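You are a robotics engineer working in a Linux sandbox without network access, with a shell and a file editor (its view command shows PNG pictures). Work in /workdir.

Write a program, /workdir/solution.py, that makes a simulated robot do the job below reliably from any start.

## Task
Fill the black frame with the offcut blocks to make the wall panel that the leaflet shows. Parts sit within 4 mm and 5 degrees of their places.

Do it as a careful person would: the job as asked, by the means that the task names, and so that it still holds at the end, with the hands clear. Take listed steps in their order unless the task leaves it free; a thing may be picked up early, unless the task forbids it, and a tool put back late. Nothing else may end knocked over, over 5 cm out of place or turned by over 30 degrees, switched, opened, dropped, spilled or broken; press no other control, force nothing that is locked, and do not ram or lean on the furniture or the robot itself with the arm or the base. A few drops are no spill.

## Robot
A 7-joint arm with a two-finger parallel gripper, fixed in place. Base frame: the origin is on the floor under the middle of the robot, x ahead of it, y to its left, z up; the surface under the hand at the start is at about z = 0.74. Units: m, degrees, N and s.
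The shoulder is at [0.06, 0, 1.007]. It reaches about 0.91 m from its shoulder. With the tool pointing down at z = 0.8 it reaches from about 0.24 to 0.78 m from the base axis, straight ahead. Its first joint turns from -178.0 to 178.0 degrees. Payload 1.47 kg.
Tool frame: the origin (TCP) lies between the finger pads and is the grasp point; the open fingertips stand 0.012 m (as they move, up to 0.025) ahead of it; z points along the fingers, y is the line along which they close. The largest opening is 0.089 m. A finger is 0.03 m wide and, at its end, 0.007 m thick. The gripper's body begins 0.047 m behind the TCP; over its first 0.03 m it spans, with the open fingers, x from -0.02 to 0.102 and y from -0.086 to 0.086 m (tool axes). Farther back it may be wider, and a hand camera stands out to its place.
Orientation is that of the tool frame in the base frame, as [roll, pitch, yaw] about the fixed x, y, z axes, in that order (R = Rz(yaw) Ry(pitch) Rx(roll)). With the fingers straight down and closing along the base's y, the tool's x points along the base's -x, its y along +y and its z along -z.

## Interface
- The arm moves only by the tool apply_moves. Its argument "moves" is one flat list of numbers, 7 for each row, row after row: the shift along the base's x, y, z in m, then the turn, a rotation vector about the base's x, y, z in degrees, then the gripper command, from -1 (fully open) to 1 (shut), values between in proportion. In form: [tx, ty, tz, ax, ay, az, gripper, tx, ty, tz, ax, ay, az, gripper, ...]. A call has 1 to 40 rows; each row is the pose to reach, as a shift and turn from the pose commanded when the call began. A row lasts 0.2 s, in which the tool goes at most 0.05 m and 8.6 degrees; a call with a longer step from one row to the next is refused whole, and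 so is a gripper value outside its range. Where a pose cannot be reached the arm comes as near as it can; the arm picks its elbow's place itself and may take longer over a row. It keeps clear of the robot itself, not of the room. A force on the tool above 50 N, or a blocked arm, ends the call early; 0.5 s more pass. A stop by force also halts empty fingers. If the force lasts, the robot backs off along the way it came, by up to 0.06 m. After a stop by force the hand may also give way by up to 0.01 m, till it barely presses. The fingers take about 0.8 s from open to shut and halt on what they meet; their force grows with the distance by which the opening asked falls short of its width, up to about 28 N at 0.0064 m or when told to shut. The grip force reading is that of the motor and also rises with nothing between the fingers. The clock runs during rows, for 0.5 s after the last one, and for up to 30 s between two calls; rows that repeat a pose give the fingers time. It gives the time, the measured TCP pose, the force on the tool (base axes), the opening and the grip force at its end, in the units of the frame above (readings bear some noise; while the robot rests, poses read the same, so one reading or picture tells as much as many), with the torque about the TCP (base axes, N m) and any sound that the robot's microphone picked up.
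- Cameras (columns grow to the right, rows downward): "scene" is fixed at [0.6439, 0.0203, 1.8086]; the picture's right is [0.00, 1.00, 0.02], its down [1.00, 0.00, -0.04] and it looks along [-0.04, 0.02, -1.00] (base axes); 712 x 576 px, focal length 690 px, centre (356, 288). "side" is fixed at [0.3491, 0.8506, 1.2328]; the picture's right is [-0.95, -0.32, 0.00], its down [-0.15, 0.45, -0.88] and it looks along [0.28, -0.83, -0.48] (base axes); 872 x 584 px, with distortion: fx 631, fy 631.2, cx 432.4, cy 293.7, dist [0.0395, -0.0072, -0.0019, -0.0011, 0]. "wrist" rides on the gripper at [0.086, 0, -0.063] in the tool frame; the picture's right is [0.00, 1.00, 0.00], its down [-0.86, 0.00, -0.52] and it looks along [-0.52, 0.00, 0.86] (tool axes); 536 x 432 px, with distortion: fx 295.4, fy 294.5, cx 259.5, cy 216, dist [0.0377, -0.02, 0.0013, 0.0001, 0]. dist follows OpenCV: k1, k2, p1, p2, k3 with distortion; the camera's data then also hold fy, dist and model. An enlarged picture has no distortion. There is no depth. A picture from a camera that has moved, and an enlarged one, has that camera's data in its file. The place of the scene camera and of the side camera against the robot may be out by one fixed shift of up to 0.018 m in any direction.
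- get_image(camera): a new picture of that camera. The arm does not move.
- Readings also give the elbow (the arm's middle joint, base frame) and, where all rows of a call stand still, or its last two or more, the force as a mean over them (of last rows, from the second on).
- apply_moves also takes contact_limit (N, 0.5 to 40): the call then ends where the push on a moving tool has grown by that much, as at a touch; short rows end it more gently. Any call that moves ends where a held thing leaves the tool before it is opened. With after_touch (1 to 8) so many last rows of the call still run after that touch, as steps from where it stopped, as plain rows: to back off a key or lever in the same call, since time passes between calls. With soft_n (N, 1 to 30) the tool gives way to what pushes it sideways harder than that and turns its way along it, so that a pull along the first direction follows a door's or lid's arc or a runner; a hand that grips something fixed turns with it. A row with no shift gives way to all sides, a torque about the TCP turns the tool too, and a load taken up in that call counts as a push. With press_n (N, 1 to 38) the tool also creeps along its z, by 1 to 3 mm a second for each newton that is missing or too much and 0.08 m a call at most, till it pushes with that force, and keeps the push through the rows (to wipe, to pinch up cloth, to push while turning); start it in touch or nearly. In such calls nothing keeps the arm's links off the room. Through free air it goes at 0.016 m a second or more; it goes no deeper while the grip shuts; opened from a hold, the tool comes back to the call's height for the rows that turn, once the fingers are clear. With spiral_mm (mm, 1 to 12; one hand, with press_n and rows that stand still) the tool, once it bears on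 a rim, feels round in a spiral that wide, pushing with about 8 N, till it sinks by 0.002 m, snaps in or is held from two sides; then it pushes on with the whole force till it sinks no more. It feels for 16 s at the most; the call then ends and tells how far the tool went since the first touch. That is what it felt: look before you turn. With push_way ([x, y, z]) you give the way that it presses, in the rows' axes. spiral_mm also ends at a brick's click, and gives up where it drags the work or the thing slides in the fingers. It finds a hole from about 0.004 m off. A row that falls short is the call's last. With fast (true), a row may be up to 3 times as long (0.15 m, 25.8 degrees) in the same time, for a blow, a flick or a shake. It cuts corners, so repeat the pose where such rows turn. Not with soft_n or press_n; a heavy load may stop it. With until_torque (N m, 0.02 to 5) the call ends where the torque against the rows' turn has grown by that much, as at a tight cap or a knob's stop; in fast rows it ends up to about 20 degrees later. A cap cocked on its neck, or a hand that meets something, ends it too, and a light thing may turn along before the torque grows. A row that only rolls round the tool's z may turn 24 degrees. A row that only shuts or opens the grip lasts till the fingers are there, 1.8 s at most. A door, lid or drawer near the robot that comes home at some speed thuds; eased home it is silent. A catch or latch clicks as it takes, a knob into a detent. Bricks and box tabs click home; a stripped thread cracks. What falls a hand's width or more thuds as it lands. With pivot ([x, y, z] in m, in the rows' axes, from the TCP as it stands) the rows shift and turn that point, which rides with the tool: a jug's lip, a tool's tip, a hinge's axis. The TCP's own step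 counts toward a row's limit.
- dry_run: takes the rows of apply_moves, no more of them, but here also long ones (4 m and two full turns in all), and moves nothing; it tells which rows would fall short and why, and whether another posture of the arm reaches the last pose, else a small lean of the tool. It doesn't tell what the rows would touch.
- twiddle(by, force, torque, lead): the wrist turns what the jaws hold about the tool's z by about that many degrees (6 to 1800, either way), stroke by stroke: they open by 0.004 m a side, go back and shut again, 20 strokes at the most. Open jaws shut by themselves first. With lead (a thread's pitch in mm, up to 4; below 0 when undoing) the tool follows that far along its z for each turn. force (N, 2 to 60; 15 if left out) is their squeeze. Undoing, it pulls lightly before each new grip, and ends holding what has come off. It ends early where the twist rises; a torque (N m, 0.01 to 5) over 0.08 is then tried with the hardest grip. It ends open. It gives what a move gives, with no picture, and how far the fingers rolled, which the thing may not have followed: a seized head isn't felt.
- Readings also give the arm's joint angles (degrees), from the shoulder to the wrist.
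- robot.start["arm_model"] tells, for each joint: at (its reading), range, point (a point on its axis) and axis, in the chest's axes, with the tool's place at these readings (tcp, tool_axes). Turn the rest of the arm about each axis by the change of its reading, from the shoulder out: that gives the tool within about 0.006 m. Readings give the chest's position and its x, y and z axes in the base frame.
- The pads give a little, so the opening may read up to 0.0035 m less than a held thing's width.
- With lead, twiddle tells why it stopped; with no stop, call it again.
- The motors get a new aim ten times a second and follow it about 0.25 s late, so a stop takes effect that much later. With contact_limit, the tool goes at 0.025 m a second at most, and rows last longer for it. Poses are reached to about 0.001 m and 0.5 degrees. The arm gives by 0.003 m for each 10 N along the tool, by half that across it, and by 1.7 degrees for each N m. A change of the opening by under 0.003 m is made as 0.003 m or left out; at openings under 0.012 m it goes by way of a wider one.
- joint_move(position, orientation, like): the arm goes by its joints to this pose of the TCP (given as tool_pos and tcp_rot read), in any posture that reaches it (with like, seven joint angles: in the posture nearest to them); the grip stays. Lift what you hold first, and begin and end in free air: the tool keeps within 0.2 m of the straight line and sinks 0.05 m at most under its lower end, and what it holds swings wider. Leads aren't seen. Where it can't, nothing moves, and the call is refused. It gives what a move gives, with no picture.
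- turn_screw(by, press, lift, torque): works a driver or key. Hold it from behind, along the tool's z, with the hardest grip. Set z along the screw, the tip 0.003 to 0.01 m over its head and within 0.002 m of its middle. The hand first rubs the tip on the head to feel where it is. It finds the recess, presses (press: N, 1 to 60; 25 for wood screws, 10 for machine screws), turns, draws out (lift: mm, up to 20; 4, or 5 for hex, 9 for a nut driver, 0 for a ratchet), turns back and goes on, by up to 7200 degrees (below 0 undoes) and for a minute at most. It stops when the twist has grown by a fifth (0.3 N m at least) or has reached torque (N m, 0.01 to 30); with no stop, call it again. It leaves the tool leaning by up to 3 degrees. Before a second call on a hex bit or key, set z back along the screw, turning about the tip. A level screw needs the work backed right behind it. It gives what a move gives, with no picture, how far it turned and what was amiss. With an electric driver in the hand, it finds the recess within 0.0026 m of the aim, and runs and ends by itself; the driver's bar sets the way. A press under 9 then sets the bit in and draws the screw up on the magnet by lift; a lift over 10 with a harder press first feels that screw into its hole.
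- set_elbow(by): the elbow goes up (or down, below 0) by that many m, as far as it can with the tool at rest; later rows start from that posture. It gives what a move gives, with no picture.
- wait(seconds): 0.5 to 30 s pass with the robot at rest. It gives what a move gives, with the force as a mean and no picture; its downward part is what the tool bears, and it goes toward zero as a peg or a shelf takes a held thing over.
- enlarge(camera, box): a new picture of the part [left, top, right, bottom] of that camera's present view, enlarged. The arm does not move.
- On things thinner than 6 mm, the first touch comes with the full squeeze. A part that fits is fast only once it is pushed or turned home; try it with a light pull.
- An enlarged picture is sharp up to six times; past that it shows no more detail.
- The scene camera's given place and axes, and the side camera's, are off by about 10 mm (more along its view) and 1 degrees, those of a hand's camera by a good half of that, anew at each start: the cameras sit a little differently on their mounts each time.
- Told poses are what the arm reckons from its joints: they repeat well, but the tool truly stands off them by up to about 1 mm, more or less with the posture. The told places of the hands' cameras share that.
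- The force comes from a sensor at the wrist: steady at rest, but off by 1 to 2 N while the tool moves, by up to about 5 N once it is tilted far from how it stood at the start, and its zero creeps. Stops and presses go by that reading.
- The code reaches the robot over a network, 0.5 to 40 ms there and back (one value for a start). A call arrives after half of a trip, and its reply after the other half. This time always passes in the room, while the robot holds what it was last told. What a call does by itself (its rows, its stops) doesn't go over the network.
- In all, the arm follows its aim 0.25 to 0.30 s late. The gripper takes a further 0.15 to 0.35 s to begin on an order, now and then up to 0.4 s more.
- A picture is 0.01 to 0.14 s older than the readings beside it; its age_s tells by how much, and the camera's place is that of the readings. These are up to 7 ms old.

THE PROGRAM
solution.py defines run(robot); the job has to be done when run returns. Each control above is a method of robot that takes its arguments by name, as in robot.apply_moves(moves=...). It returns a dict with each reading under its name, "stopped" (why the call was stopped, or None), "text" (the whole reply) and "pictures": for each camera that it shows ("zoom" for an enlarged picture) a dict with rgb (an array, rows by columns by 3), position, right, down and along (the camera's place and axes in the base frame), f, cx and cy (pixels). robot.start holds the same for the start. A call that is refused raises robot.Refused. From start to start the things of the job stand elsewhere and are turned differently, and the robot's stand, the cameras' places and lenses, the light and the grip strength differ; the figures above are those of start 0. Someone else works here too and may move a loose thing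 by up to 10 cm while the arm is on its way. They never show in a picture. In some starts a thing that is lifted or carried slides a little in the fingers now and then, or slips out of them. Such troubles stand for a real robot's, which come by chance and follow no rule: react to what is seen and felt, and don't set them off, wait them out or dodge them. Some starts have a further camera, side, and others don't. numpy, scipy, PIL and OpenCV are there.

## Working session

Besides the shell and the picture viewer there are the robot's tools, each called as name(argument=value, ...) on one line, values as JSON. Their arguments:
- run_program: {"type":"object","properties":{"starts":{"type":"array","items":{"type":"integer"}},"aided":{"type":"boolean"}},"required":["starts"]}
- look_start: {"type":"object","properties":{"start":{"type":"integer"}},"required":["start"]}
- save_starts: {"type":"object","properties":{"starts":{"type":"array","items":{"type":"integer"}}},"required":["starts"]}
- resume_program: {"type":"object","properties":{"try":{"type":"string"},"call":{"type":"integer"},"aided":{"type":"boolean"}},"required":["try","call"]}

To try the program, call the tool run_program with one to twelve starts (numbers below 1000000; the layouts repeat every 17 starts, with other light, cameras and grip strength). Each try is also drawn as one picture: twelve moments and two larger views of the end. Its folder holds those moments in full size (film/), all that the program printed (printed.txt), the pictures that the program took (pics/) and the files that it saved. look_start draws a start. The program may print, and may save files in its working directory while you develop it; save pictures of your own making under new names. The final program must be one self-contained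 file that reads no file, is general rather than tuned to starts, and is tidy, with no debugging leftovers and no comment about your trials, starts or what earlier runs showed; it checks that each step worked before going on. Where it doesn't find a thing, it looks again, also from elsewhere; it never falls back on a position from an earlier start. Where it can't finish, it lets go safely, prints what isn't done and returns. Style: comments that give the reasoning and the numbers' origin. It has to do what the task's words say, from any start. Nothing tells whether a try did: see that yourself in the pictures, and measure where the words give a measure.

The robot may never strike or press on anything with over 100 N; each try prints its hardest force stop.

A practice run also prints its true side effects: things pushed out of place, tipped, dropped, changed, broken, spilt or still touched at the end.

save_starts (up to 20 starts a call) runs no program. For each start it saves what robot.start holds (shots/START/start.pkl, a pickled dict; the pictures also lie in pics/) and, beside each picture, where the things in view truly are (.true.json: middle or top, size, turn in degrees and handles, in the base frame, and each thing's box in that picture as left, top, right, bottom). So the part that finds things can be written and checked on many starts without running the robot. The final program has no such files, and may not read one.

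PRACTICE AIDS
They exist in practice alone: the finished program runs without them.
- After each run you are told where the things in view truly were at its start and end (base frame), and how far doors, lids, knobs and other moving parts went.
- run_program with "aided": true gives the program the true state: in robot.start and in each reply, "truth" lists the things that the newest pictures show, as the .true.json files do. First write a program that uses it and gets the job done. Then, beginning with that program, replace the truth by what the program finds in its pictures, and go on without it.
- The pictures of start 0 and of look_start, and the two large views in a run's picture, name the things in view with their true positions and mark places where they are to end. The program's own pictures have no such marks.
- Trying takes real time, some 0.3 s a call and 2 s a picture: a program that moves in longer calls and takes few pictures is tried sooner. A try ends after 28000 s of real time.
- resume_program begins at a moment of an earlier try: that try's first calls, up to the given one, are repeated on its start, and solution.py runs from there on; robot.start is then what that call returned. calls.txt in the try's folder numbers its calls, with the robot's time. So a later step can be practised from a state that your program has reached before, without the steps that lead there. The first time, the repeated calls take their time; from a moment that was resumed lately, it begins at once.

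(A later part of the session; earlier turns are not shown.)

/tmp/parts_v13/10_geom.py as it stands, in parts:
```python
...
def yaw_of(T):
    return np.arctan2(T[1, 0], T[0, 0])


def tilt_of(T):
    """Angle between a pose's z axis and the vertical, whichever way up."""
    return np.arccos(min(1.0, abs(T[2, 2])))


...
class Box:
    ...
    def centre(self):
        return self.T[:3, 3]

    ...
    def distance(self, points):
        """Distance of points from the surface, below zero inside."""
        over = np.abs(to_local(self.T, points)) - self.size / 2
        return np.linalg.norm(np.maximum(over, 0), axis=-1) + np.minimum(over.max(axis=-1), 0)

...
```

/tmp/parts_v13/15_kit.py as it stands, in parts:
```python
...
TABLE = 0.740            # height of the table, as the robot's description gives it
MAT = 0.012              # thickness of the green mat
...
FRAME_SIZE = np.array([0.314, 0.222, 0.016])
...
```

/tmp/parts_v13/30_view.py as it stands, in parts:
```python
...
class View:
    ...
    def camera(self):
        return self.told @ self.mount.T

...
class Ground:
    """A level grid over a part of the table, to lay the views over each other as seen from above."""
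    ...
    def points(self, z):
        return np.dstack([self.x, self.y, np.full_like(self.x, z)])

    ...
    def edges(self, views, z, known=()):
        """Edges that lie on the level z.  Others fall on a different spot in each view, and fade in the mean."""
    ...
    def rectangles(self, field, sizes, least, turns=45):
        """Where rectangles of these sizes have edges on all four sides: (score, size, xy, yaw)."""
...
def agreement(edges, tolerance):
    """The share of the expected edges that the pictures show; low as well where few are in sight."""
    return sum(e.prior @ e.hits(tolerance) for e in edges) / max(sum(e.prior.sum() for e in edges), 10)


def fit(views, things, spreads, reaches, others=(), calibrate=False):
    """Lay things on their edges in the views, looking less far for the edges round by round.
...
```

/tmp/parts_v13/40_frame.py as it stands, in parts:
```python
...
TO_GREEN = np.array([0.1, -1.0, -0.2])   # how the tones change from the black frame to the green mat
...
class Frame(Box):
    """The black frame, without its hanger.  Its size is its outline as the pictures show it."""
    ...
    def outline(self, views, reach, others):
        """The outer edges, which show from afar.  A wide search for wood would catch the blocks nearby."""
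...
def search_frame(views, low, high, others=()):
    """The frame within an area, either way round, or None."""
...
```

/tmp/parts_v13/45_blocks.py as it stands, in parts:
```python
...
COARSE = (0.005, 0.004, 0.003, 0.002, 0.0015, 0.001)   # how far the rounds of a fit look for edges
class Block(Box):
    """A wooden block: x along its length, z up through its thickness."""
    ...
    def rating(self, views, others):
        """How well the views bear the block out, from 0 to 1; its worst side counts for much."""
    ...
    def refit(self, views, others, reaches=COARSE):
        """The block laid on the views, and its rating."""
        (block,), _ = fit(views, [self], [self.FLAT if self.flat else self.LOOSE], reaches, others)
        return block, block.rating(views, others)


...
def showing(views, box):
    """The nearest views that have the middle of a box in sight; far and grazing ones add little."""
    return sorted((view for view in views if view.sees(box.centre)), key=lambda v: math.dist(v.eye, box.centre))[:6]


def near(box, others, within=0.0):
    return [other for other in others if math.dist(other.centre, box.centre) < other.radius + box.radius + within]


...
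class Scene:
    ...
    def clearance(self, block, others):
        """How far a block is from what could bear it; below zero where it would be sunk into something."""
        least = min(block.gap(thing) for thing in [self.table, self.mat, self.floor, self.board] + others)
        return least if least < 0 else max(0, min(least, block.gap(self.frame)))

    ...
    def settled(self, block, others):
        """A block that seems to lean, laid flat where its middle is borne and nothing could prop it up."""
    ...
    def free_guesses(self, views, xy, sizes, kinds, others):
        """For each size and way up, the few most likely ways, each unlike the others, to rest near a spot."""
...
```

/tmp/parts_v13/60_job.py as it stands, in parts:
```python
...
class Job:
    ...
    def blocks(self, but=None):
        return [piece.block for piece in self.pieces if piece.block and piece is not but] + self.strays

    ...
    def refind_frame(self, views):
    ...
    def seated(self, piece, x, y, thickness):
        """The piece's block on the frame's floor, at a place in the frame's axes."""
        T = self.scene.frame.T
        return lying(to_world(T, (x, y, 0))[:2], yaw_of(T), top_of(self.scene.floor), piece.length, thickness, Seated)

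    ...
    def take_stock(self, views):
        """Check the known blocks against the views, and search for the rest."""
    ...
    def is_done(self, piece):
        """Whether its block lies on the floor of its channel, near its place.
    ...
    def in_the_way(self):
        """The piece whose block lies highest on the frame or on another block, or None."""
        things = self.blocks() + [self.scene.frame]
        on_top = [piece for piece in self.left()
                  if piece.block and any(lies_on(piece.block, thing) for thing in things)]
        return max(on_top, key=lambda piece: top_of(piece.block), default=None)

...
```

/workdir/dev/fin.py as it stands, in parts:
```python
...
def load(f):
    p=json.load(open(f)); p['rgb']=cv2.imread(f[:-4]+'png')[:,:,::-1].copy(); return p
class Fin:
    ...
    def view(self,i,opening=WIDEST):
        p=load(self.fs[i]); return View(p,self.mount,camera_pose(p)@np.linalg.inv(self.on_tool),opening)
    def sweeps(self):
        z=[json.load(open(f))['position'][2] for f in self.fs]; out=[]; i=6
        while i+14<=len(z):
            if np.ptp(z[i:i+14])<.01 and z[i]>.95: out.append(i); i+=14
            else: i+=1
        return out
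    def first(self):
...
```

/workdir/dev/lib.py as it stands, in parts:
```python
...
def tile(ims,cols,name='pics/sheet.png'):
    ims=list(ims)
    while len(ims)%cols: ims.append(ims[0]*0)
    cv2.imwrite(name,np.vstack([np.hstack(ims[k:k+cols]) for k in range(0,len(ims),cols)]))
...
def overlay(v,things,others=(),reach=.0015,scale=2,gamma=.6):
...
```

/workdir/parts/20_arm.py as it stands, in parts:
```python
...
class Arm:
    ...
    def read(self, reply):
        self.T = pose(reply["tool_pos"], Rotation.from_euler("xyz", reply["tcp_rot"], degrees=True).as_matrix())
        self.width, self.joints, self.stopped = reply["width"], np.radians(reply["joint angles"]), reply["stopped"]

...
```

```bash
cd /workdir && cat > dev/q1.py <<'EOF'
exec(open('dev/fin.py').read())
F=Fin('033_start231'); print(len(F.fs), F.sweeps())
for i,f in enumerate(F.fs):
    p=json.load(open(f)); print(i,F.no[i],np.round(p['position'],3),end=' | ') if p['position'][2]<0.95 else None
print()
j=F.first()
print('mount',j.camera.mount.error*1000); print('frame',j.scene.frame.centre,np.degrees(yaw_of(j.scene.frame.T)),j.scene.frame.size); print('mat',j.scene.mat.centre,j.scene.mat.size,np.degrees(yaw_of(j.scene.mat.T)))
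for p in j.pieces: print(p, None if p.block is None else (p.block.centre, round(np.degrees(yaw_of(p.block.T)),1), round(np.degrees(tilt_of(p.block.T)),1), p.block.size))
EOF
time python3 dev/q1.py 2>&1 | cut -c1-6000 | tail -60
```

```text
177 [6, 38, 62, 87, 102, 117, 132, 160]
20 53 [0.508 0.001 0.928] | 21 56 [ 0.645 -0.116  0.928] | 22 58 [0.645 0.284 0.928] | 23 61 [0.509 0.168 0.928] | 24 64 [0.539 0.388 0.902] | 25 70 [0.641 0.262 0.901] | 26 77 [0.641 0.264 0.908] | 27 79 [0.467 0.574 0.902] | 28 85 [0.641 0.188 0.901] | 29 94 [0.641 0.192 0.908] | 30 96 [ 0.469 -0.164  0.902] | 31 102 [0.641 0.13  0.9  ] | 32 109 [0.641 0.131 0.9  ] | 33 117 [0.639 0.134 0.907] | 34 120 [ 0.466 -0.058  0.902] | 35 125 [0.64  0.059 0.9  ] | 36 133 [0.64  0.063 0.907] | 37 136 [ 0.387 -0.082  0.902] | 52 177 [0.641 0.062 0.911] | 53 182 [0.641 0.06  0.897] | 54 184 [ 0.608 -0.048  0.897] | 55 191 [0.64  0.194 0.91 ] | 56 196 [0.64  0.193 0.899] | 57 198 [0.637 0.371 0.897] | 58 205 [0.641 0.266 0.911] | 59 210 [0.631 0.263 0.898] | 60 213 [0.631 0.263 0.898] | 61 216 [0.577 0.388 0.896] | 76 256 [0.578 0.387 0.902] | 77 261 [0.64  0.263 0.901] | 78 267 [0.641 0.264 0.91 ] | 79 269 [0.637 0.372 0.902] | 80 275 [0.64  0.192 0.9  ] | 81 279 [0.64  0.193 0.899] | 82 285 [0.638 0.194 0.907] | 83 287 [ 0.607 -0.048  0.902] | 84 293 [0.64  0.058 0.899] | 85 300 [0.64  0.062 0.91 ] | 86 302 [ 0.38  -0.082  0.902] | 101 342 [ 0.368 -0.079  0.902] | 116 383 [ 0.643 -0.044  0.91 ] | 131 421 [ 0.358 -0.078  0.903] | 146 460 [0.641 0.062 0.912] | 147 465 [0.642 0.062 0.902] | 148 467 [ 0.608 -0.048  0.901] | 149 473 [0.627 0.159 0.913] | 150 478 [0.634 0.156 0.906] | 151 480 [0.608 0.403 0.902] | 152 486 [0.634 0.278 0.913] | 153 489 [0.633 0.263 0.914] | 154 494 [0.638 0.264 0.905] | 155 496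 [0.548 0.387 0.903] | 156 502 [0.548 0.386 0.902] | 157 507 [0.631 0.263 0.902] | 158 510 [0.631 0.263 0.902] | 159 512 [0.548 0.388 0.901] | 174 551 [0.549 0.388 0.902] | 175 556 [0.64  0.264 0.899] | 176 562 [0.64  0.265 0.908] | 
mount [ 0.159  7.26  -1.094  3.978  3.311 -5.251]
frame [0.56  0.081 0.76 ] -89.99741947519958 [0.313 0.221 0.016]
mat [0.525 0.083 0.746] [0.857 0.336 0.012] 88.3153076171875
the thin 96 mm block of row 1, 0 mm from the left (array([0.591, 0.319, 0.761]), np.float64(127.4), np.float64(0.0), array([0.096, 0.036, 0.017]))
the thin 48 mm block of row 1, 96 mm from the left (array([0.504, 0.495, 0.761]), np.float64(115.4), np.float64(0.0), array([0.048, 0.036, 0.018]))
the thin 72 mm block of row 1, 144 mm from the left (array([ 0.468, -0.25 ,  0.76 ]), np.float64(89.3), np.float64(0.0), array([0.072, 0.036, 0.016]))
the thin 72 mm block of row 1, 216 mm from the left (array([ 0.468, -0.145,  0.761]), np.float64(91.3), np.float64(0.0), array([0.072, 0.036, 0.018]))
the thick 48 mm block of row 2, 0 mm from the left (array([ 0.749, -0.177,  0.755]), np.float64(6.7), np.float64(0.0), array([0.048, 0.036, 0.03 ]))
the thick 120 mm block of row 2, 48 mm from the left (array([ 0.669, -0.168,  0.768]), np.float64(89.1), np.float64(0.0), array([0.12 , 0.036, 0.032]))
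the thick 72 mm block of row 2, 168 mm from the left (array([ 0.535, -0.251,  0.767]), np.float64(89.0), np.float64(0.0), array([0.072, 0.036, 0.03 ]))
the thick 48 mm block of row 2, 240 mm from the left (array([0.769, 0.381, 0.756]), np.float64(136.4), np.float64(0.0), array([0.048, 0.036, 0.031]))
the thin 120 mm block of row 3, 0 mm from the left (array([ 0.366, -0.166,  0.76 ]), np.float64(76.0), np.float64(0.0), array([0.12 , 0.036, 0.016]))
the thin 72 mm block of row 3, 120 mm from the left (array([ 0.535, -0.145,  0.761]), np.float64(88.7), np.float64(0.0), array([0.072, 0.036, 0.018]))
the thin 96 mm block of row 3, 192 mm from the left (array([0.669, 0.401, 0.76 ]), np.float64(87.9), np.float64(0.0), array([0.096, 0.036, 0.016]))
the thick 96 mm block of row 4, 0 mm from the left (array([ 0.602, -0.239,  0.768]), np.float64(91.6), np.float64(0.0), array([0.096, 0.036, 0.031]))
the thick 48 mm block of row 4, 96 mm from the left (array([0.468, 0.295, 0.768]), np.float64(90.9), np.float64(0.0), array([0.048, 0.036, 0.031]))
the thick 96 mm block of row 4, 144 mm from the left (array([0.468, 0.401, 0.768]), np.float64(91.4), np.float64(0.0), array([0.096, 0.036, 0.031]))
the thick 48 mm block of row 4, 240 mm from the left (array([0.359, 0.107, 0.766]), np.float64(26.9), np.float64(20.6), array([0.048, 0.036, 0.032]))
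the thin 72 mm block of row 5, 0 mm from the left (array([0.4  , 0.413, 0.761]), np.float64(91.1), np.float64(0.0), array([0.072, 0.036, 0.018]))
the thin 96 mm block of row 5, 72 mm from the left (array([0.403, 0.484, 0.76 ]), np.float64(5.5), np.float64(0.0), array([0.096, 0.036, 0.017]))
the thin 48 mm block of row 5, 168 mm from the left (array([0.551, 0.424, 0.761]), np.float64(15.9), np.float64(0.0), array([0.048, 0.036, 0.018]))
the thin 72 mm block of row 5, 216 mm from the left (array([0.401, 0.307, 0.76 ]), np.float64(88.7), np.float64(0.0), array([0.072, 0.036, 0.016]))
real	5m11.736s
user	4m53.309s
sys	0m22.658s
```

```bash
cd /workdir && nproc && uptime && cat > dev/q2.py <<'EOF'
exec(open('dev/fin.py').read())
F=Fin('033_start231')
ims=[]
for i in (37,86,101,131,52,53):
    im=load(F.fs[i])['rgb'][:,:,::-1].copy(); im=(255*(im/255.)**.75).astype(np.uint8); cv2.putText(im,str(i),(5,25),0,.8,(0,255,255),2); ims.append(im)
tile(ims,3)
EOF
python3 dev/q2.py; ls runs/033_start231/pics | sed -n 1,12p; ls runs/033_start231/pics | grep -v zoom | head
```

```text
2
 09:29:47 up 1 day,  1:50,  0 users,  load average: 0.07, 0.49, 0.70
000_scene.json
000_scene.png
000_side.json
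000_side.png
000_wrist.json
000_wrist.png
001_wrist.json
001_wrist.png
005_zoom.json
005_zoom.png
008_zoom.json
008_zoom.png
000_scene.json
000_scene.png
000_side.json
000_side.png
000_wrist.json
000_wrist.png
001_wrist.json
001_wrist.png
```

View /workdir/pics/sheet.png

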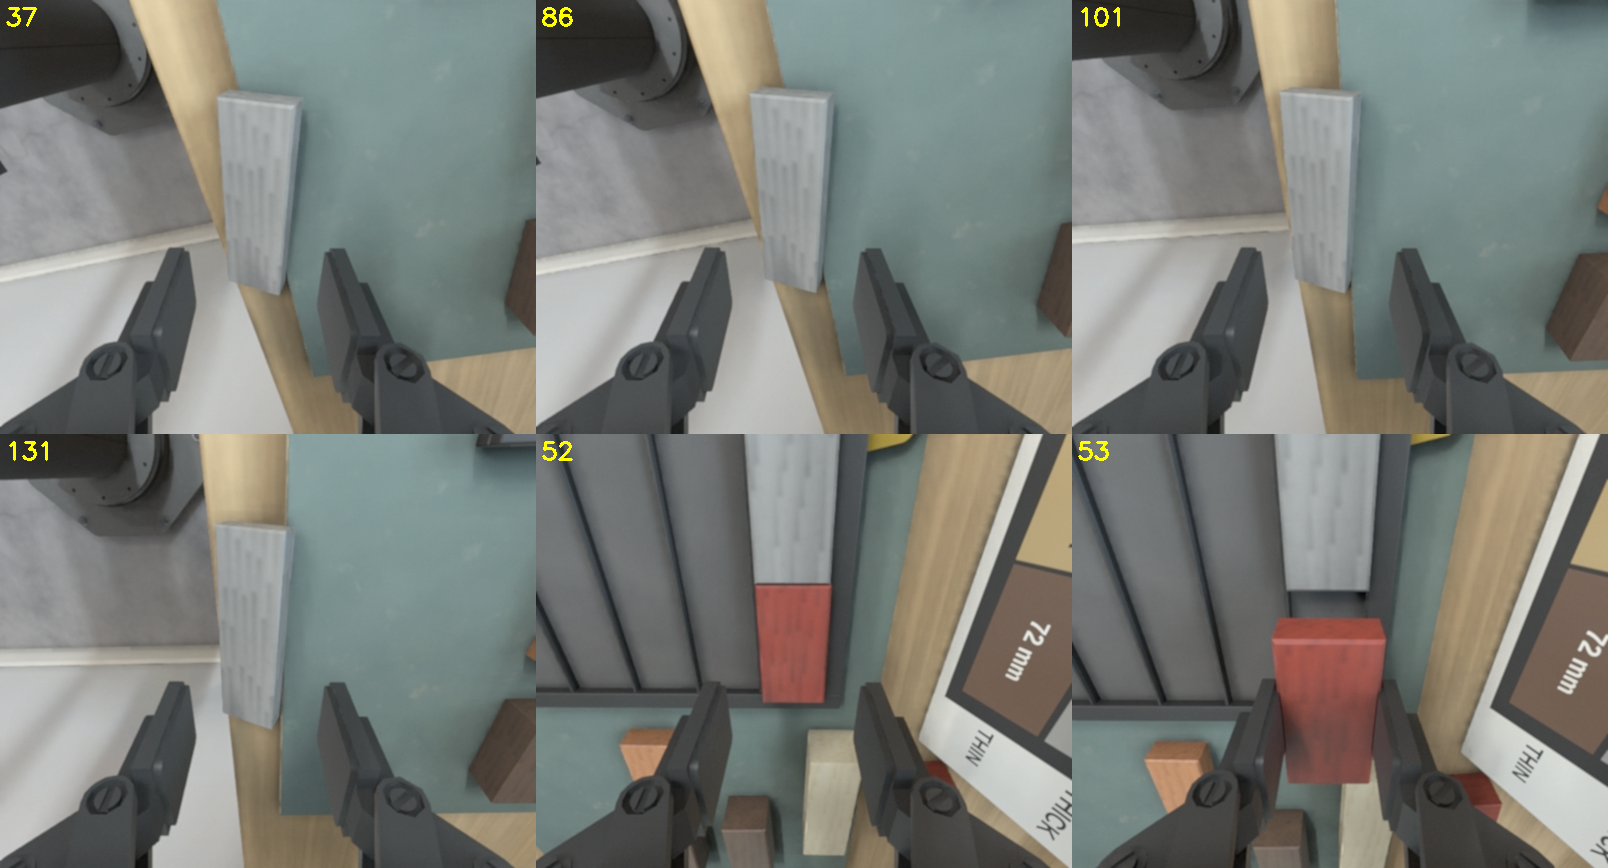

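```bash
cd /workdir && cat > dev/q3.py <<'EOF'
exec(open('dev/fin.py').read())
F=Fin('033_start231'); j=F.first()
def d(b): return None if b is None else '%s %s yaw %.1f tilt %.1f %s'%(type(b).__name__,b.centre.round(4),np.degrees(yaw_of(b.T)),np.degrees(tilt_of(b.T)),b.size.round(4))
g=j.pieces[8]; V=[F.view(i) for i in range(6,20)]; v=F.view(37,0.05); o=j.blocks(but=g)
print('survey',d(g.block),g.block.rating(V,o))
b,r=g.block.refit([v],o); print('hover flat',d(b),r)
for name,vs in (('survey',V),('hover',[v]),('both',[v]+V)):
    (q,),_=fit(vs,[g.block],[Block.LOOSE],COARSE,o); print(name,'loose',d(q),q.rating(vs,o),q.rating([v],o), 'settled',d(j.scene.settled(q,o)))
t=time.time()
G=list(j.scene.free_guesses(showing([v]+V,g.block)[:4],g.block.centre[:2],[g.size],(Block,),near(g.block,o,.08))); print(time.time()-t)
for x in G:
    q,r=x.refit([v]+V,o); print(' guess',d(x),'->',d(q),r,q.rating([v],o),j.scene.clearance(q,o))
for p in j.pieces[:4]: p.block=j.seated(p,p.x,p.y,p.block.size[2]); p.was_laid=True
g.block=None
V2=[F.view(i) for i in range(38,52)]
t=time.time(); j.refind_frame(V2); print('frame',d(j.scene.frame),time.time()-t)
for p in j.pieces[:4]: print(p,d(p.block),j.is_done(p))
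note=lambda *a:print('  note',*[d(x) if isinstance(x,Box) else x for x in a])
j.take_stock(V2); print(time.time()-t)
for p in j.pieces[:4]+[g]: print(p,d(p.block),j.is_done(p))
print('in the way',j.in_the_way())
EOF
time python3 dev/q3.py 2>&1 | cut -c1-300 | tail -60
```

```text
Still running in the background as job /tmp/bash_jobs.1000/c182c5b0a985 (pid 12566).
```

```bash
uptime; top -b -n1 | head -15; free -m
```

```text
 09:39:50 up 1 day,  2:00,  0 users,  load average: 1.01, 0.98, 0.89
top - 09:39:51 up 1 day,  2:00,  0 users,  load average: 1.01, 0.98, 0.89
Tasks: 84 total, 2 running, 82 sleep, 0 d-sleep, 0 stopped, 0 zombie
%Cpu(s): 45.2 us,  7.1 sy,  0.0 ni, 42.9 id,  0.0 wa,  0.0 hi,  0.0 si,  4.8 st 
MiB Mem :   3984.7 total,   3015.3 free,    961.2 used,    264.4 buff/cache     
MiB Swap:      0.0 total,      0.0 free,      0.0 used.   3023.5 avail Mem 

  PID USER      PR  NI    VIRT    RES    SHR S  %CPU  %MEM     TIME+ COMMAND
12569 agent     20   0 1181652 694844  57016 R 103.9  17.0   9:54.37 python3.13
    1 root      10 -10   66572  14544  10136 S   0.0   0.4   4:35.54 process_a+
    2 root      20   0       0      0      0 S   0.0   0.0   0:00.02 kthreadd
    3 root      20   0       0      0      0 S   0.0   0.0   0:00.00 pool_work+
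    4 root       0 -20       0      0      0 I   0.0   0.0   0:00.00 kworker/R+
    5 root       0 -20       0      0      0 I   0.0   0.0   0:00.00 kworker/R+
    6 root       0 -20       0      0      0 I   0.0   0.0   0:00.00 kworker/R+
    7 root       0 -20       0      0      0 I   0.0   0.0   0:00.00 kworker/R+
               total        used        free      shared  buff/cache   available
Mem:            3984         969        3007          13         264        3015
Swap:              0           0           0
```

```bash
cat /tmp/bash_jobs.1000/c182c5b0a985/stdout /tmp/bash_jobs.1000/c182c5b0a985/stderr
```

```text
  note spot 29 [0.475 0.39 ] 0.34707975812816644
  note spot 30 [0.411 0.43 ] 0.25288290842697375
  note spot 31 [0.555 0.412] 0.15045858353430314
  note spot 32 [0.447 0.5  ] 0.24647302447148353
  note spot 33 [0.551 0.428] 0.13833008307636321
  note spot 34 [ 0.599 -0.226] 0.24257532541596097
  note spot 35 [0.433 0.45 ] 0.28085966428195047
  note spot 36 [ 0.665 -0.18 ] 0.3182904832635289
  note spot 37 [0.489 0.496] 0.1411643119806043
  note spot 38 [ 0.739 -0.17 ] 0.2255759442060517
  note spot 39 [0.477 0.31 ] 0.24191647635726743
  note spot 40 [0.403 0.488] 0.1798913610182492
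  note spot 1 [ 0.643 -0.026] 0.503231024444067
  note spot 2 [0.639 0.046] 0.37869968056520936
  note spot 3 [0.641 0.184] 0.560147613060591
  note spot 4 [0.639 0.106] 0.3501811402999315
  note spot 5 [0.641 0.066] 0.5496727336091971
  note spot 6 [0.641 0.166] 0.41735709905882873
  note spot 7 [ 0.357 -0.164] 0.3388003658751933
  note spot 8 [0.503 0.558] 0.2239769550944626
  note spot 9 [ 0.641 -0.042] 0.551747885592478
  note spot 10 [ 0.451 -0.412] 0.13846759366461958
  note spot 11 [ 0.675 -0.294] 0.28183937001106657
  note spot 12 [0.323 0.178] 0.284434311748333
  note spot 13 [0.497 0.572] 0.21574905413570325
  note spot 14 [ 0.413 -0.412] 0.1560463542429191
  note spot 15 [ 0.645 -0.008] 0.5161820375770129
  note spot 16 [0.371 0.282] 0.28086463810585244
  note spot 17 [0.663 0.386] 0.3482179927142395
  note spot 18 [ 0.407 -0.438] 0.1536169223589815
  note spot 19 [0.645 0.016] 0.39122836024564456
  note spot 20 [0.525 0.562] 0.21863552341196338
  note spot 21 [ 0.537 -0.136] 0.36327008544985584
  note spot 22 [0.413 0.406] 0.3583558300056477
  note spot 23 [0.477 0.294] 0.3271772905817883
  note spot 24 [0.425 0.494] 0.4106148506286967
  note spot 25 [0.417 0.472] 0.3615278398401715
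  note spot 26 [ 0.741 -0.186] 0.37610839697892323
  note spot 27 [0.415 0.312] 0.41193730082752267
  note spot 28 [ 0.539 -0.238] 0.40258431568715536
  note spot 29 [0.475 0.39 ] 0.34707975812816644
  note spot 30 [0.411 0.43 ] 0.38940773476294693
  note spot 31 [0.555 0.412] 0.28781144828870076
  note spot 32 [0.447 0.5  ] 0.33356944496937974
  note spot 33 [0.551 0.428] 0.2609754825179299
  note spot 34 [ 0.599 -0.226] 0.2573495686892916
  note spot 35 [0.433 0.45 ] 0.32759814995843095
  note spot 36 [ 0.665 -0.18 ] 0.32127741847634933
  note spot 37 [0.489 0.496] 0.17831886758399762
  note spot 38 [ 0.739 -0.17 ] 0.3765190250297172
  note spot 39 [ 0.613 -0.09 ] 0.23088322383523494
  note spot 40 [0.477 0.31 ] 0.3271772905817883
  note colours [0.053 0.111 0.069 0.026 0.043 0.027 0.035 0.028 0.037 0.07  0.045 0.071 0.033 0.033 0.078 0.018 0.007 0.026]
919.2812280654907
the thin 96 mm block of row 1, 0 mm from the left Block [0.64  0.18  0.769] yaw 90.3 tilt 0.0 [0.096 0.036 0.016] False
the thin 48 mm block of row 1, 96 mm from the left Block [0.64  0.107 0.769] yaw 90.1 tilt 0.0 [0.048 0.036 0.017] False
the thin 72 mm block of row 1, 144 mm from the left Block [0.64  0.047 0.769] yaw 90.3 tilt 0.0 [0.072 0.036 0.016] False
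the thin 72 mm block of row 1, 216 mm from the left Block [ 0.64  -0.025  0.77 ] yaw 90.1 tilt 0.0 [0.072 0.036 0.018] False
the thin 120 mm block of row 3, 0 mm from the left None False
in the way the thin 72 mm block of row 1, 216 mm from the left

real	15m23.821s
user	14m22.169s
sys	1m11.717s
```

```bash
cd /workdir && sed -i '/^note=lambda/,$d' dev/q3.py && time python3 dev/q3.py 2>&1 | cut -c1-300
```

```text
survey Block [ 0.366 -0.166  0.76 ] yaw 76.0 tilt 0.0 [0.12  0.036 0.016] 0.47146430053584926
hover flat Block [ 0.365 -0.166  0.76 ] yaw 76.2 tilt 0.0 [0.12  0.036 0.016] 0.5632141446751986
survey loose Block [ 0.365 -0.166  0.76 ] yaw 75.3 tilt 19.8 [0.12  0.036 0.017] 0.7076305174827522 0.7019557962757512 settled Block [ 0.365 -0.166  0.76 ] yaw 75.3 tilt 0.0 [0.12  0.036 0.017]
hover loose Block [ 0.365 -0.167  0.762] yaw 75.3 tilt 7.2 [0.12  0.036 0.016] 0.6002026576236404 0.6002026576236404 settled Block [ 0.365 -0.167  0.76 ] yaw 75.3 tilt 0.0 [0.12  0.036 0.016]
both loose Block [ 0.365 -0.166  0.759] yaw 75.4 tilt 19.7 [0.12  0.036 0.016] 0.7503079266986603 0.737779051905898 settled Block [ 0.365 -0.166  0.76 ] yaw 75.4 tilt 0.0 [0.12  0.036 0.016]
3.2891321182250977
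 guess Block [ 0.37  -0.166  0.76 ] yaw 76.4 tilt 0.0 [0.12  0.036 0.017] -> Block [ 0.365 -0.166  0.76 ] yaw 76.1 tilt 0.0 [0.12  0.036 0.016] 0.5146931109022053 0.5438899238850315 -7.880204284244074e-10
 guess Block [ 0.366 -0.162  0.765] yaw 71.8 tilt 7.0 [0.12  0.036 0.017] -> Block [ 0.365 -0.166  0.759] yaw 75.4 tilt 20.2 [0.12  0.036 0.017] 0.7489878960652114 0.7328803736271857 -0.00754973918963979
 guess Block [ 0.37  -0.166  0.763] yaw 81.2 tilt 7.0 [0.12  0.036 0.017] -> Block [ 0.365 -0.166  0.759] yaw 75.4 tilt 20.2 [0.12  0.036 0.017] 0.7492706556857458 0.7312677719926746 -0.007544292242630354
 guess Block [ 0.37  -0.166  0.76 ] yaw 81.2 tilt 0.0 [0.12  0.036 0.017] -> Block [ 0.365 -0.166  0.76 ] yaw 76.1 tilt 0.0 [0.12  0.036 0.016] 0.5151849365562704 0.5424355615195549 -8.278418419521705e-10
frame Frame [0.55  0.082 0.76 ] yaw -89.9 tilt 0.0 [0.313 0.221 0.016] 1.3766884803771973
the thin 96 mm block of row 1, 0 mm from the left Seated [0.63  0.178 0.769] yaw -89.9 tilt 0.0 [0.096 0.036 0.017] True
the thin 48 mm block of row 1, 96 mm from the left Seated [0.63  0.106 0.77 ] yaw -89.9 tilt 0.0 [0.048 0.036 0.018] True
the thin 72 mm block of row 1, 144 mm from the left Seated [0.63  0.046 0.769] yaw -89.9 tilt 0.0 [0.072 0.036 0.016] True
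the thin 72 mm block of row 1, 216 mm from the left Seated [ 0.63  -0.026  0.77 ] yaw -89.9 tilt 0.0 [0.072 0.036 0.018] True
real	0m6.541s
user	0m5.853s
sys	0m0.734s
```

```bash
cd /workdir; cat > dev/q4.py <<'EOF'
exec(open('dev/fin.py').read())
F=Fin('033_start231'); j=F.first()
def d(b): return None if b is None else '%s %s yaw %.1f tilt %.1f %s'%(type(b).__name__,b.centre.round(4),np.degrees(yaw_of(b.T)),np.degrees(tilt_of(b.T)),b.size.round(4))
note=lambda *a:print('  note',*[d(x) if isinstance(x,Box) else x for x in a])
for p in j.pieces[:4]: p.block=j.seated(p,p.x,p.y,p.block.size[2]); p.was_laid=True
old=j.scene.frame; laid=j.blocks(); loose=[p.block for p in j.pieces[4:]]
for s in F.sweeps():
    V=[F.view(i) for i in range(s,s+14)]
    ground=Ground(old.centre-.33,old.centre+.33,.004); field=ground.edges(V,TABLE+MAT+.012)
    print(s,[(round(float(a),2),xy.round(3),round(np.degrees(y),1)) for a,_,xy,y in ground.rectangles(field,[FRAME_SIZE[:2]],.1,turns=120)[:3]])
    f=search_frame(V,old.centre-.33,old.centre+.33,loose+[j.scene.board])
    for g in (f,old):
        g=fit(V,[Frame(g.T,old.size)],[Frame.LYING],COARSE[2:],laid)[0][0]; print('   ',d(g),agreement(g.outline(V,.002,laid),.001))
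    if s==38:
        ims=[]
        for k in (3,10): ims.append(overlay(V[k],[f],loose,.003,scale=1.5))
        tile(ims,2)
V=[F.view(i) for i in range(6,20)]
frame=old
ground = Ground(frame.centre - 0.6, frame.centre + 0.6, 0.004)
layers = [np.ma.array(tones @ TO_GREEN, mask=~seen) for tones, seen in ground.layers(V, TABLE + MAT)]
green = np.ma.median(np.ma.array(layers), axis=0).filled(-1)
away = frame.distance(ground.points(frame.centre[2]))
black, round_it = np.median(green[away < 0]), np.percentile(green[(away > 0) & (away < 0.05)], 75)
mask = green > black + 0.45 * (round_it - black)
labels = ndimage.label(mask | (away < 0.02))[0]
m2 = ndimage.binary_opening(mask & (labels == labels[away < 0][0]), iterations=2)
im=np.hstack([np.clip((green-black)/(round_it-black)*150+60,0,255),mask*255,m2*255]).astype(np.uint8); cv2.imwrite('pics/mat.png',cv2.resize(im,None,fx=1.6,fy=1.6))
EOF
time python3 dev/q4.py 2>&1 | cut -c1-250
```

```text
6 [(0.79, array([0.558, 0.079]), np.float32(90.0)), (0.76, array([0.578, 0.079]), np.float32(90.0)), (0.54, array([0.618, 0.083]), np.float32(90.0))]
  note candidate 0.6045137099906069 Frame [0.56  0.081 0.76 ] yaw 90.0 tilt 0.0 [0.314 0.222 0.016]
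  note candidate 0.28599692454665554 Frame [0.578 0.081 0.76 ] yaw 89.9 tilt 0.0 [0.314 0.222 0.016]
  note candidate 0.25906322535688825 Frame [0.626 0.08  0.76 ] yaw 88.6 tilt 0.0 [0.314 0.222 0.016]
  note candidate 0.1775543638343447 Frame [0.468 0.081 0.76 ] yaw 89.9 tilt 0.0 [0.314 0.222 0.016]
  note candidate 0.20122702392804784 Frame [0.626 0.08  0.76 ] yaw 88.6 tilt 0.0 [0.314 0.222 0.016]
  note candidate 0.16102802574991615 Frame [0.508 0.081 0.76 ] yaw 90.0 tilt 0.0 [0.314 0.222 0.016]
    Frame [0.56  0.081 0.76 ] yaw 90.0 tilt 0.0 [0.313 0.221 0.016] 0.687808016031168
    Frame [0.56  0.081 0.76 ] yaw -90.0 tilt 0.0 [0.313 0.221 0.016] 0.6877812768445143
38 [(0.79, array([0.554, 0.083]), np.float32(90.0)), (0.71, array([0.582, 0.083]), np.float32(90.0)), (0.57, array([0.494, 0.083]), np.float32(88.5))]
  note candidate 0.5135293397755571 Frame [0.55  0.082 0.76 ] yaw 90.2 tilt 0.0 [0.314 0.222 0.016]
  note candidate 0.2766576543706304 Frame [0.58  0.082 0.76 ] yaw 90.0 tilt 0.0 [0.314 0.222 0.016]
  note candidate 0.17222731195838914 Frame [0.487 0.081 0.76 ] yaw 90.3 tilt 0.0 [0.314 0.222 0.016]
  note candidate 0.2283777248338568 Frame [0.628 0.081 0.76 ] yaw 88.6 tilt 0.0 [0.314 0.222 0.016]
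  note candidate 0.17486280782189437 Frame [0.628 0.081 0.76 ] yaw 88.6 tilt 0.0 [0.314 0.222 0.016]
  note candidate 0.02228506320654353 Frame [ 0.537 -0.188  0.76 ] yaw 0.9 tilt 0.0 [0.314 0.222 0.016]
    Frame [0.55  0.082 0.76 ] yaw 90.0 tilt 0.0 [0.313 0.221 0.016] 0.48092953657677884
    Frame [0.56  0.082 0.76 ] yaw -89.9 tilt 0.0 [0.313 0.221 0.016] 0.6674471148772892
62 [(0.77, array([0.554, 0.083]), np.float32(91.5)), (0.51, array([0.614, 0.083]), np.float32(91.5)), (0.49, array([0.494, 0.083]), np.float32(88.5))]
  note candidate 0.5553882688140779 Frame [0.56  0.082 0.76 ] yaw 90.1 tilt 0.0 [0.314 0.222 0.016]
  note candidate 0.22232279539343475 Frame [0.621 0.081 0.76 ] yaw 88.7 tilt 0.0 [0.314 0.222 0.016]
  note candidate 0.1842819059621518 Frame [0.507 0.082 0.76 ] yaw 90.1 tilt 0.0 [0.314 0.222 0.016]
  note candidate 0.1802643387782788 Frame [0.468 0.082 0.76 ] yaw 90.1 tilt 0.0 [0.314 0.222 0.016]
  note candidate 0.1165742283179753 Frame [0.642 0.082 0.76 ] yaw 90.2 tilt 0.0 [0.314 0.222 0.016]
  note candidate 0.0150076035345271 Frame [0.543 0.338 0.76 ] yaw 0.0 tilt 0.0 [0.314 0.222 0.016]
    Frame [0.56  0.082 0.76 ] yaw 90.1 tilt 0.0 [0.313 0.221 0.016] 0.6561711810139481
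    Frame [0.56  0.082 0.76 ] yaw -89.9 tilt 0.0 [0.313 0.221 0.016] 0.65616030871056
87 [(0.8, array([0.554, 0.083]), np.float32(90.0)), (0.57, array([0.494, 0.083]), np.float32(90.0)), (0.47, array([0.618, 0.083]), np.float32(88.5))]
  note candidate 0.5850880830758061 Frame [0.56  0.082 0.76 ] yaw 90.0 tilt 0.0 [0.314 0.222 0.016]
  note candidate 0.21624092525272007 Frame [0.51  0.082 0.76 ] yaw 90.2 tilt 0.0 [0.314 0.222 0.016]
  note candidate 0.23277334238910535 Frame [0.626 0.081 0.76 ] yaw 88.5 tilt 0.0 [0.314 0.222 0.016]
  note candidate 0.11633585681490714 Frame [0.641 0.081 0.76 ] yaw 89.7 tilt 0.0 [0.314 0.222 0.016]
  note candidate 0.02023831709360266 Frame [0.529 0.338 0.76 ] yaw -0.5 tilt 0.0 [0.314 0.222 0.016]
  note candidate 0.017758857475646764 Frame [ 0.527 -0.186  0.76 ] yaw 0.6 tilt 0.0 [0.314 0.222 0.016]
    Frame [0.56  0.082 0.76 ] yaw 90.1 tilt 0.0 [0.313 0.221 0.016] 0.6302443070828941
    Frame [0.56  0.082 0.76 ] yaw -89.9 tilt 0.0 [0.313 0.221 0.016] 0.630201494125294
102 [(0.79, array([0.554, 0.083]), np.float32(90.0)), (0.57, array([0.494, 0.083]), np.float32(88.5)), (0.47, array([0.618, 0.083]), np.float32(91.5))]
  note candidate 0.5065449520714572 Frame [0.549 0.082 0.76 ] yaw 90.1 tilt 0.0 [0.314 0.222 0.016]
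  note candidate 0.18220207557488705 Frame [0.484 0.082 0.76 ] yaw 90.1 tilt 0.0 [0.314 0.222 0.016]
  note candidate 0.23021656934995635 Frame [0.628 0.081 0.76 ] yaw 88.6 tilt 0.0 [0.314 0.222 0.016]
  note candidate 0.17369256047387574 Frame [0.628 0.081 0.76 ] yaw 88.6 tilt 0.0 [0.314 0.222 0.016]
  note candidate 0.021694264621807614 Frame [ 0.536 -0.187  0.76 ] yaw 1.1 tilt 0.0 [0.314 0.222 0.016]
  note candidate 0.02465883591043611 Frame [0.527 0.338 0.76 ] yaw -0.0 tilt 0.0 [0.314 0.222 0.016]
    Frame [0.549 0.082 0.76 ] yaw 90.1 tilt 0.0 [0.313 0.221 0.016] 0.48400465498140327
    Frame [0.56  0.082 0.76 ] yaw -89.9 tilt 0.0 [0.313 0.221 0.016] 0.6997604903313125
117 [(0.79, array([0.558, 0.083]), np.float32(90.0)), (0.55, array([0.49 , 0.083]), np.float32(90.0)), (0.5, array([0.614, 0.083]), np.float32(91.5))]
  note candidate 0.5755809853044324 Frame [0.56  0.082 0.76 ] yaw 90.0 tilt 0.0 [0.314 0.222 0.016]
  note candidate 0.16200497007326214 Frame [0.492 0.082 0.76 ] yaw 90.1 tilt 0.0 [0.314 0.222 0.016]
  note candidate 0.23615690854987106 Frame [0.621 0.081 0.76 ] yaw 88.7 tilt 0.0 [0.314 0.222 0.016]
  note candidate 0.015529939560740625 Frame [0.543 0.338 0.76 ] yaw -0.4 tilt 0.0 [0.314 0.222 0.016]
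  note candidate 0.029490427220964746 Frame [ 0.496 -0.185  0.76 ] yaw 0.7 tilt 0.0 [0.314 0.222 0.016]
  note candidate 0.011830886949847609 Frame [ 0.539 -0.187  0.76 ] yaw 0.1 tilt 0.0 [0.314 0.222 0.016]
    Frame [0.56  0.082 0.76 ] yaw 90.1 tilt 0.0 [0.313 0.221 0.016] 0.6030659602804457
    Frame [0.56  0.082 0.76 ] yaw -89.9 tilt 0.0 [0.313 0.221 0.016] 0.6029428566349844
132 [(0.8, array([0.554, 0.083]), np.float32(90.0)), (0.58, array([0.494, 0.083]), np.float32(90.0)), (0.48, array([0.618, 0.083]), np.float32(88.5))]
  note candidate 0.5905417308021089 Frame [0.56  0.082 0.76 ] yaw 90.1 tilt 0.0 [0.314 0.222 0.016]
  note candidate 0.2188986453970535 Frame [0.51  0.082 0.76 ] yaw 90.2 tilt 0.0 [0.314 0.222 0.016]
  note candidate 0.23602123920870624 Frame [0.625 0.081 0.76 ] yaw 88.5 tilt 0.0 [0.314 0.222 0.016]
  note candidate 0.1165317152903885 Frame [0.641 0.082 0.76 ] yaw 89.7 tilt 0.0 [0.314 0.222 0.016]
  note candidate 0.019835399748017443 Frame [0.528 0.337 0.76 ] yaw -0.9 tilt 0.0 [0.314 0.222 0.016]
  note candidate 0.016372766143670385 Frame [ 0.526 -0.187  0.76 ] yaw 0.6 tilt 0.0 [0.314 0.222 0.016]
    Frame [0.56  0.082 0.76 ] yaw 90.1 tilt 0.0 [0.313 0.221 0.016] 0.6351175090287029
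    Frame [0.56  0.082 0.76 ] yaw -89.9 tilt 0.0 [0.313 0.221 0.016] 0.6350933101400362
160 [(0.77, array([0.558, 0.079]), np.float32(90.0)), (0.73, array([0.582, 0.083]), np.float32(90.0)), (0.54, array([0.498, 0.083]), np.float32(90.0))]
  note candidate 0.5775516860402995 Frame [0.56  0.082 0.76 ] yaw 90.1 tilt 0.0 [0.314 0.222 0.016]
  note candidate 0.2618373548535018 Frame [0.575 0.082 0.76 ] yaw 90.0 tilt 0.0 [0.314 0.222 0.016]
  note candidate 0.20231804807026194 Frame [0.508 0.082 0.76 ] yaw 90.1 tilt 0.0 [0.314 0.222 0.016]
  note candidate 0.22760947653895408 Frame [0.628 0.081 0.76 ] yaw 88.5 tilt 0.0 [0.314 0.222 0.016]
  note candidate 0.17273974029720182 Frame [0.628 0.081 0.76 ] yaw 88.5 tilt 0.0 [0.314 0.222 0.016]
  note candidate 0.17298258682860226 Frame [0.465 0.082 0.76 ] yaw 90.0 tilt 0.0 [0.314 0.222 0.016]
    Frame [0.56  0.082 0.76 ] yaw 90.1 tilt 0.0 [0.313 0.221 0.016] 0.6813513999188693
    Frame [0.56  0.082 0.76 ] yaw -89.9 tilt 0.0 [0.313 0.221 0.016] 0.6813442151291114
real	0m15.594s
user	0m15.366s
sys	0m0.182s
```

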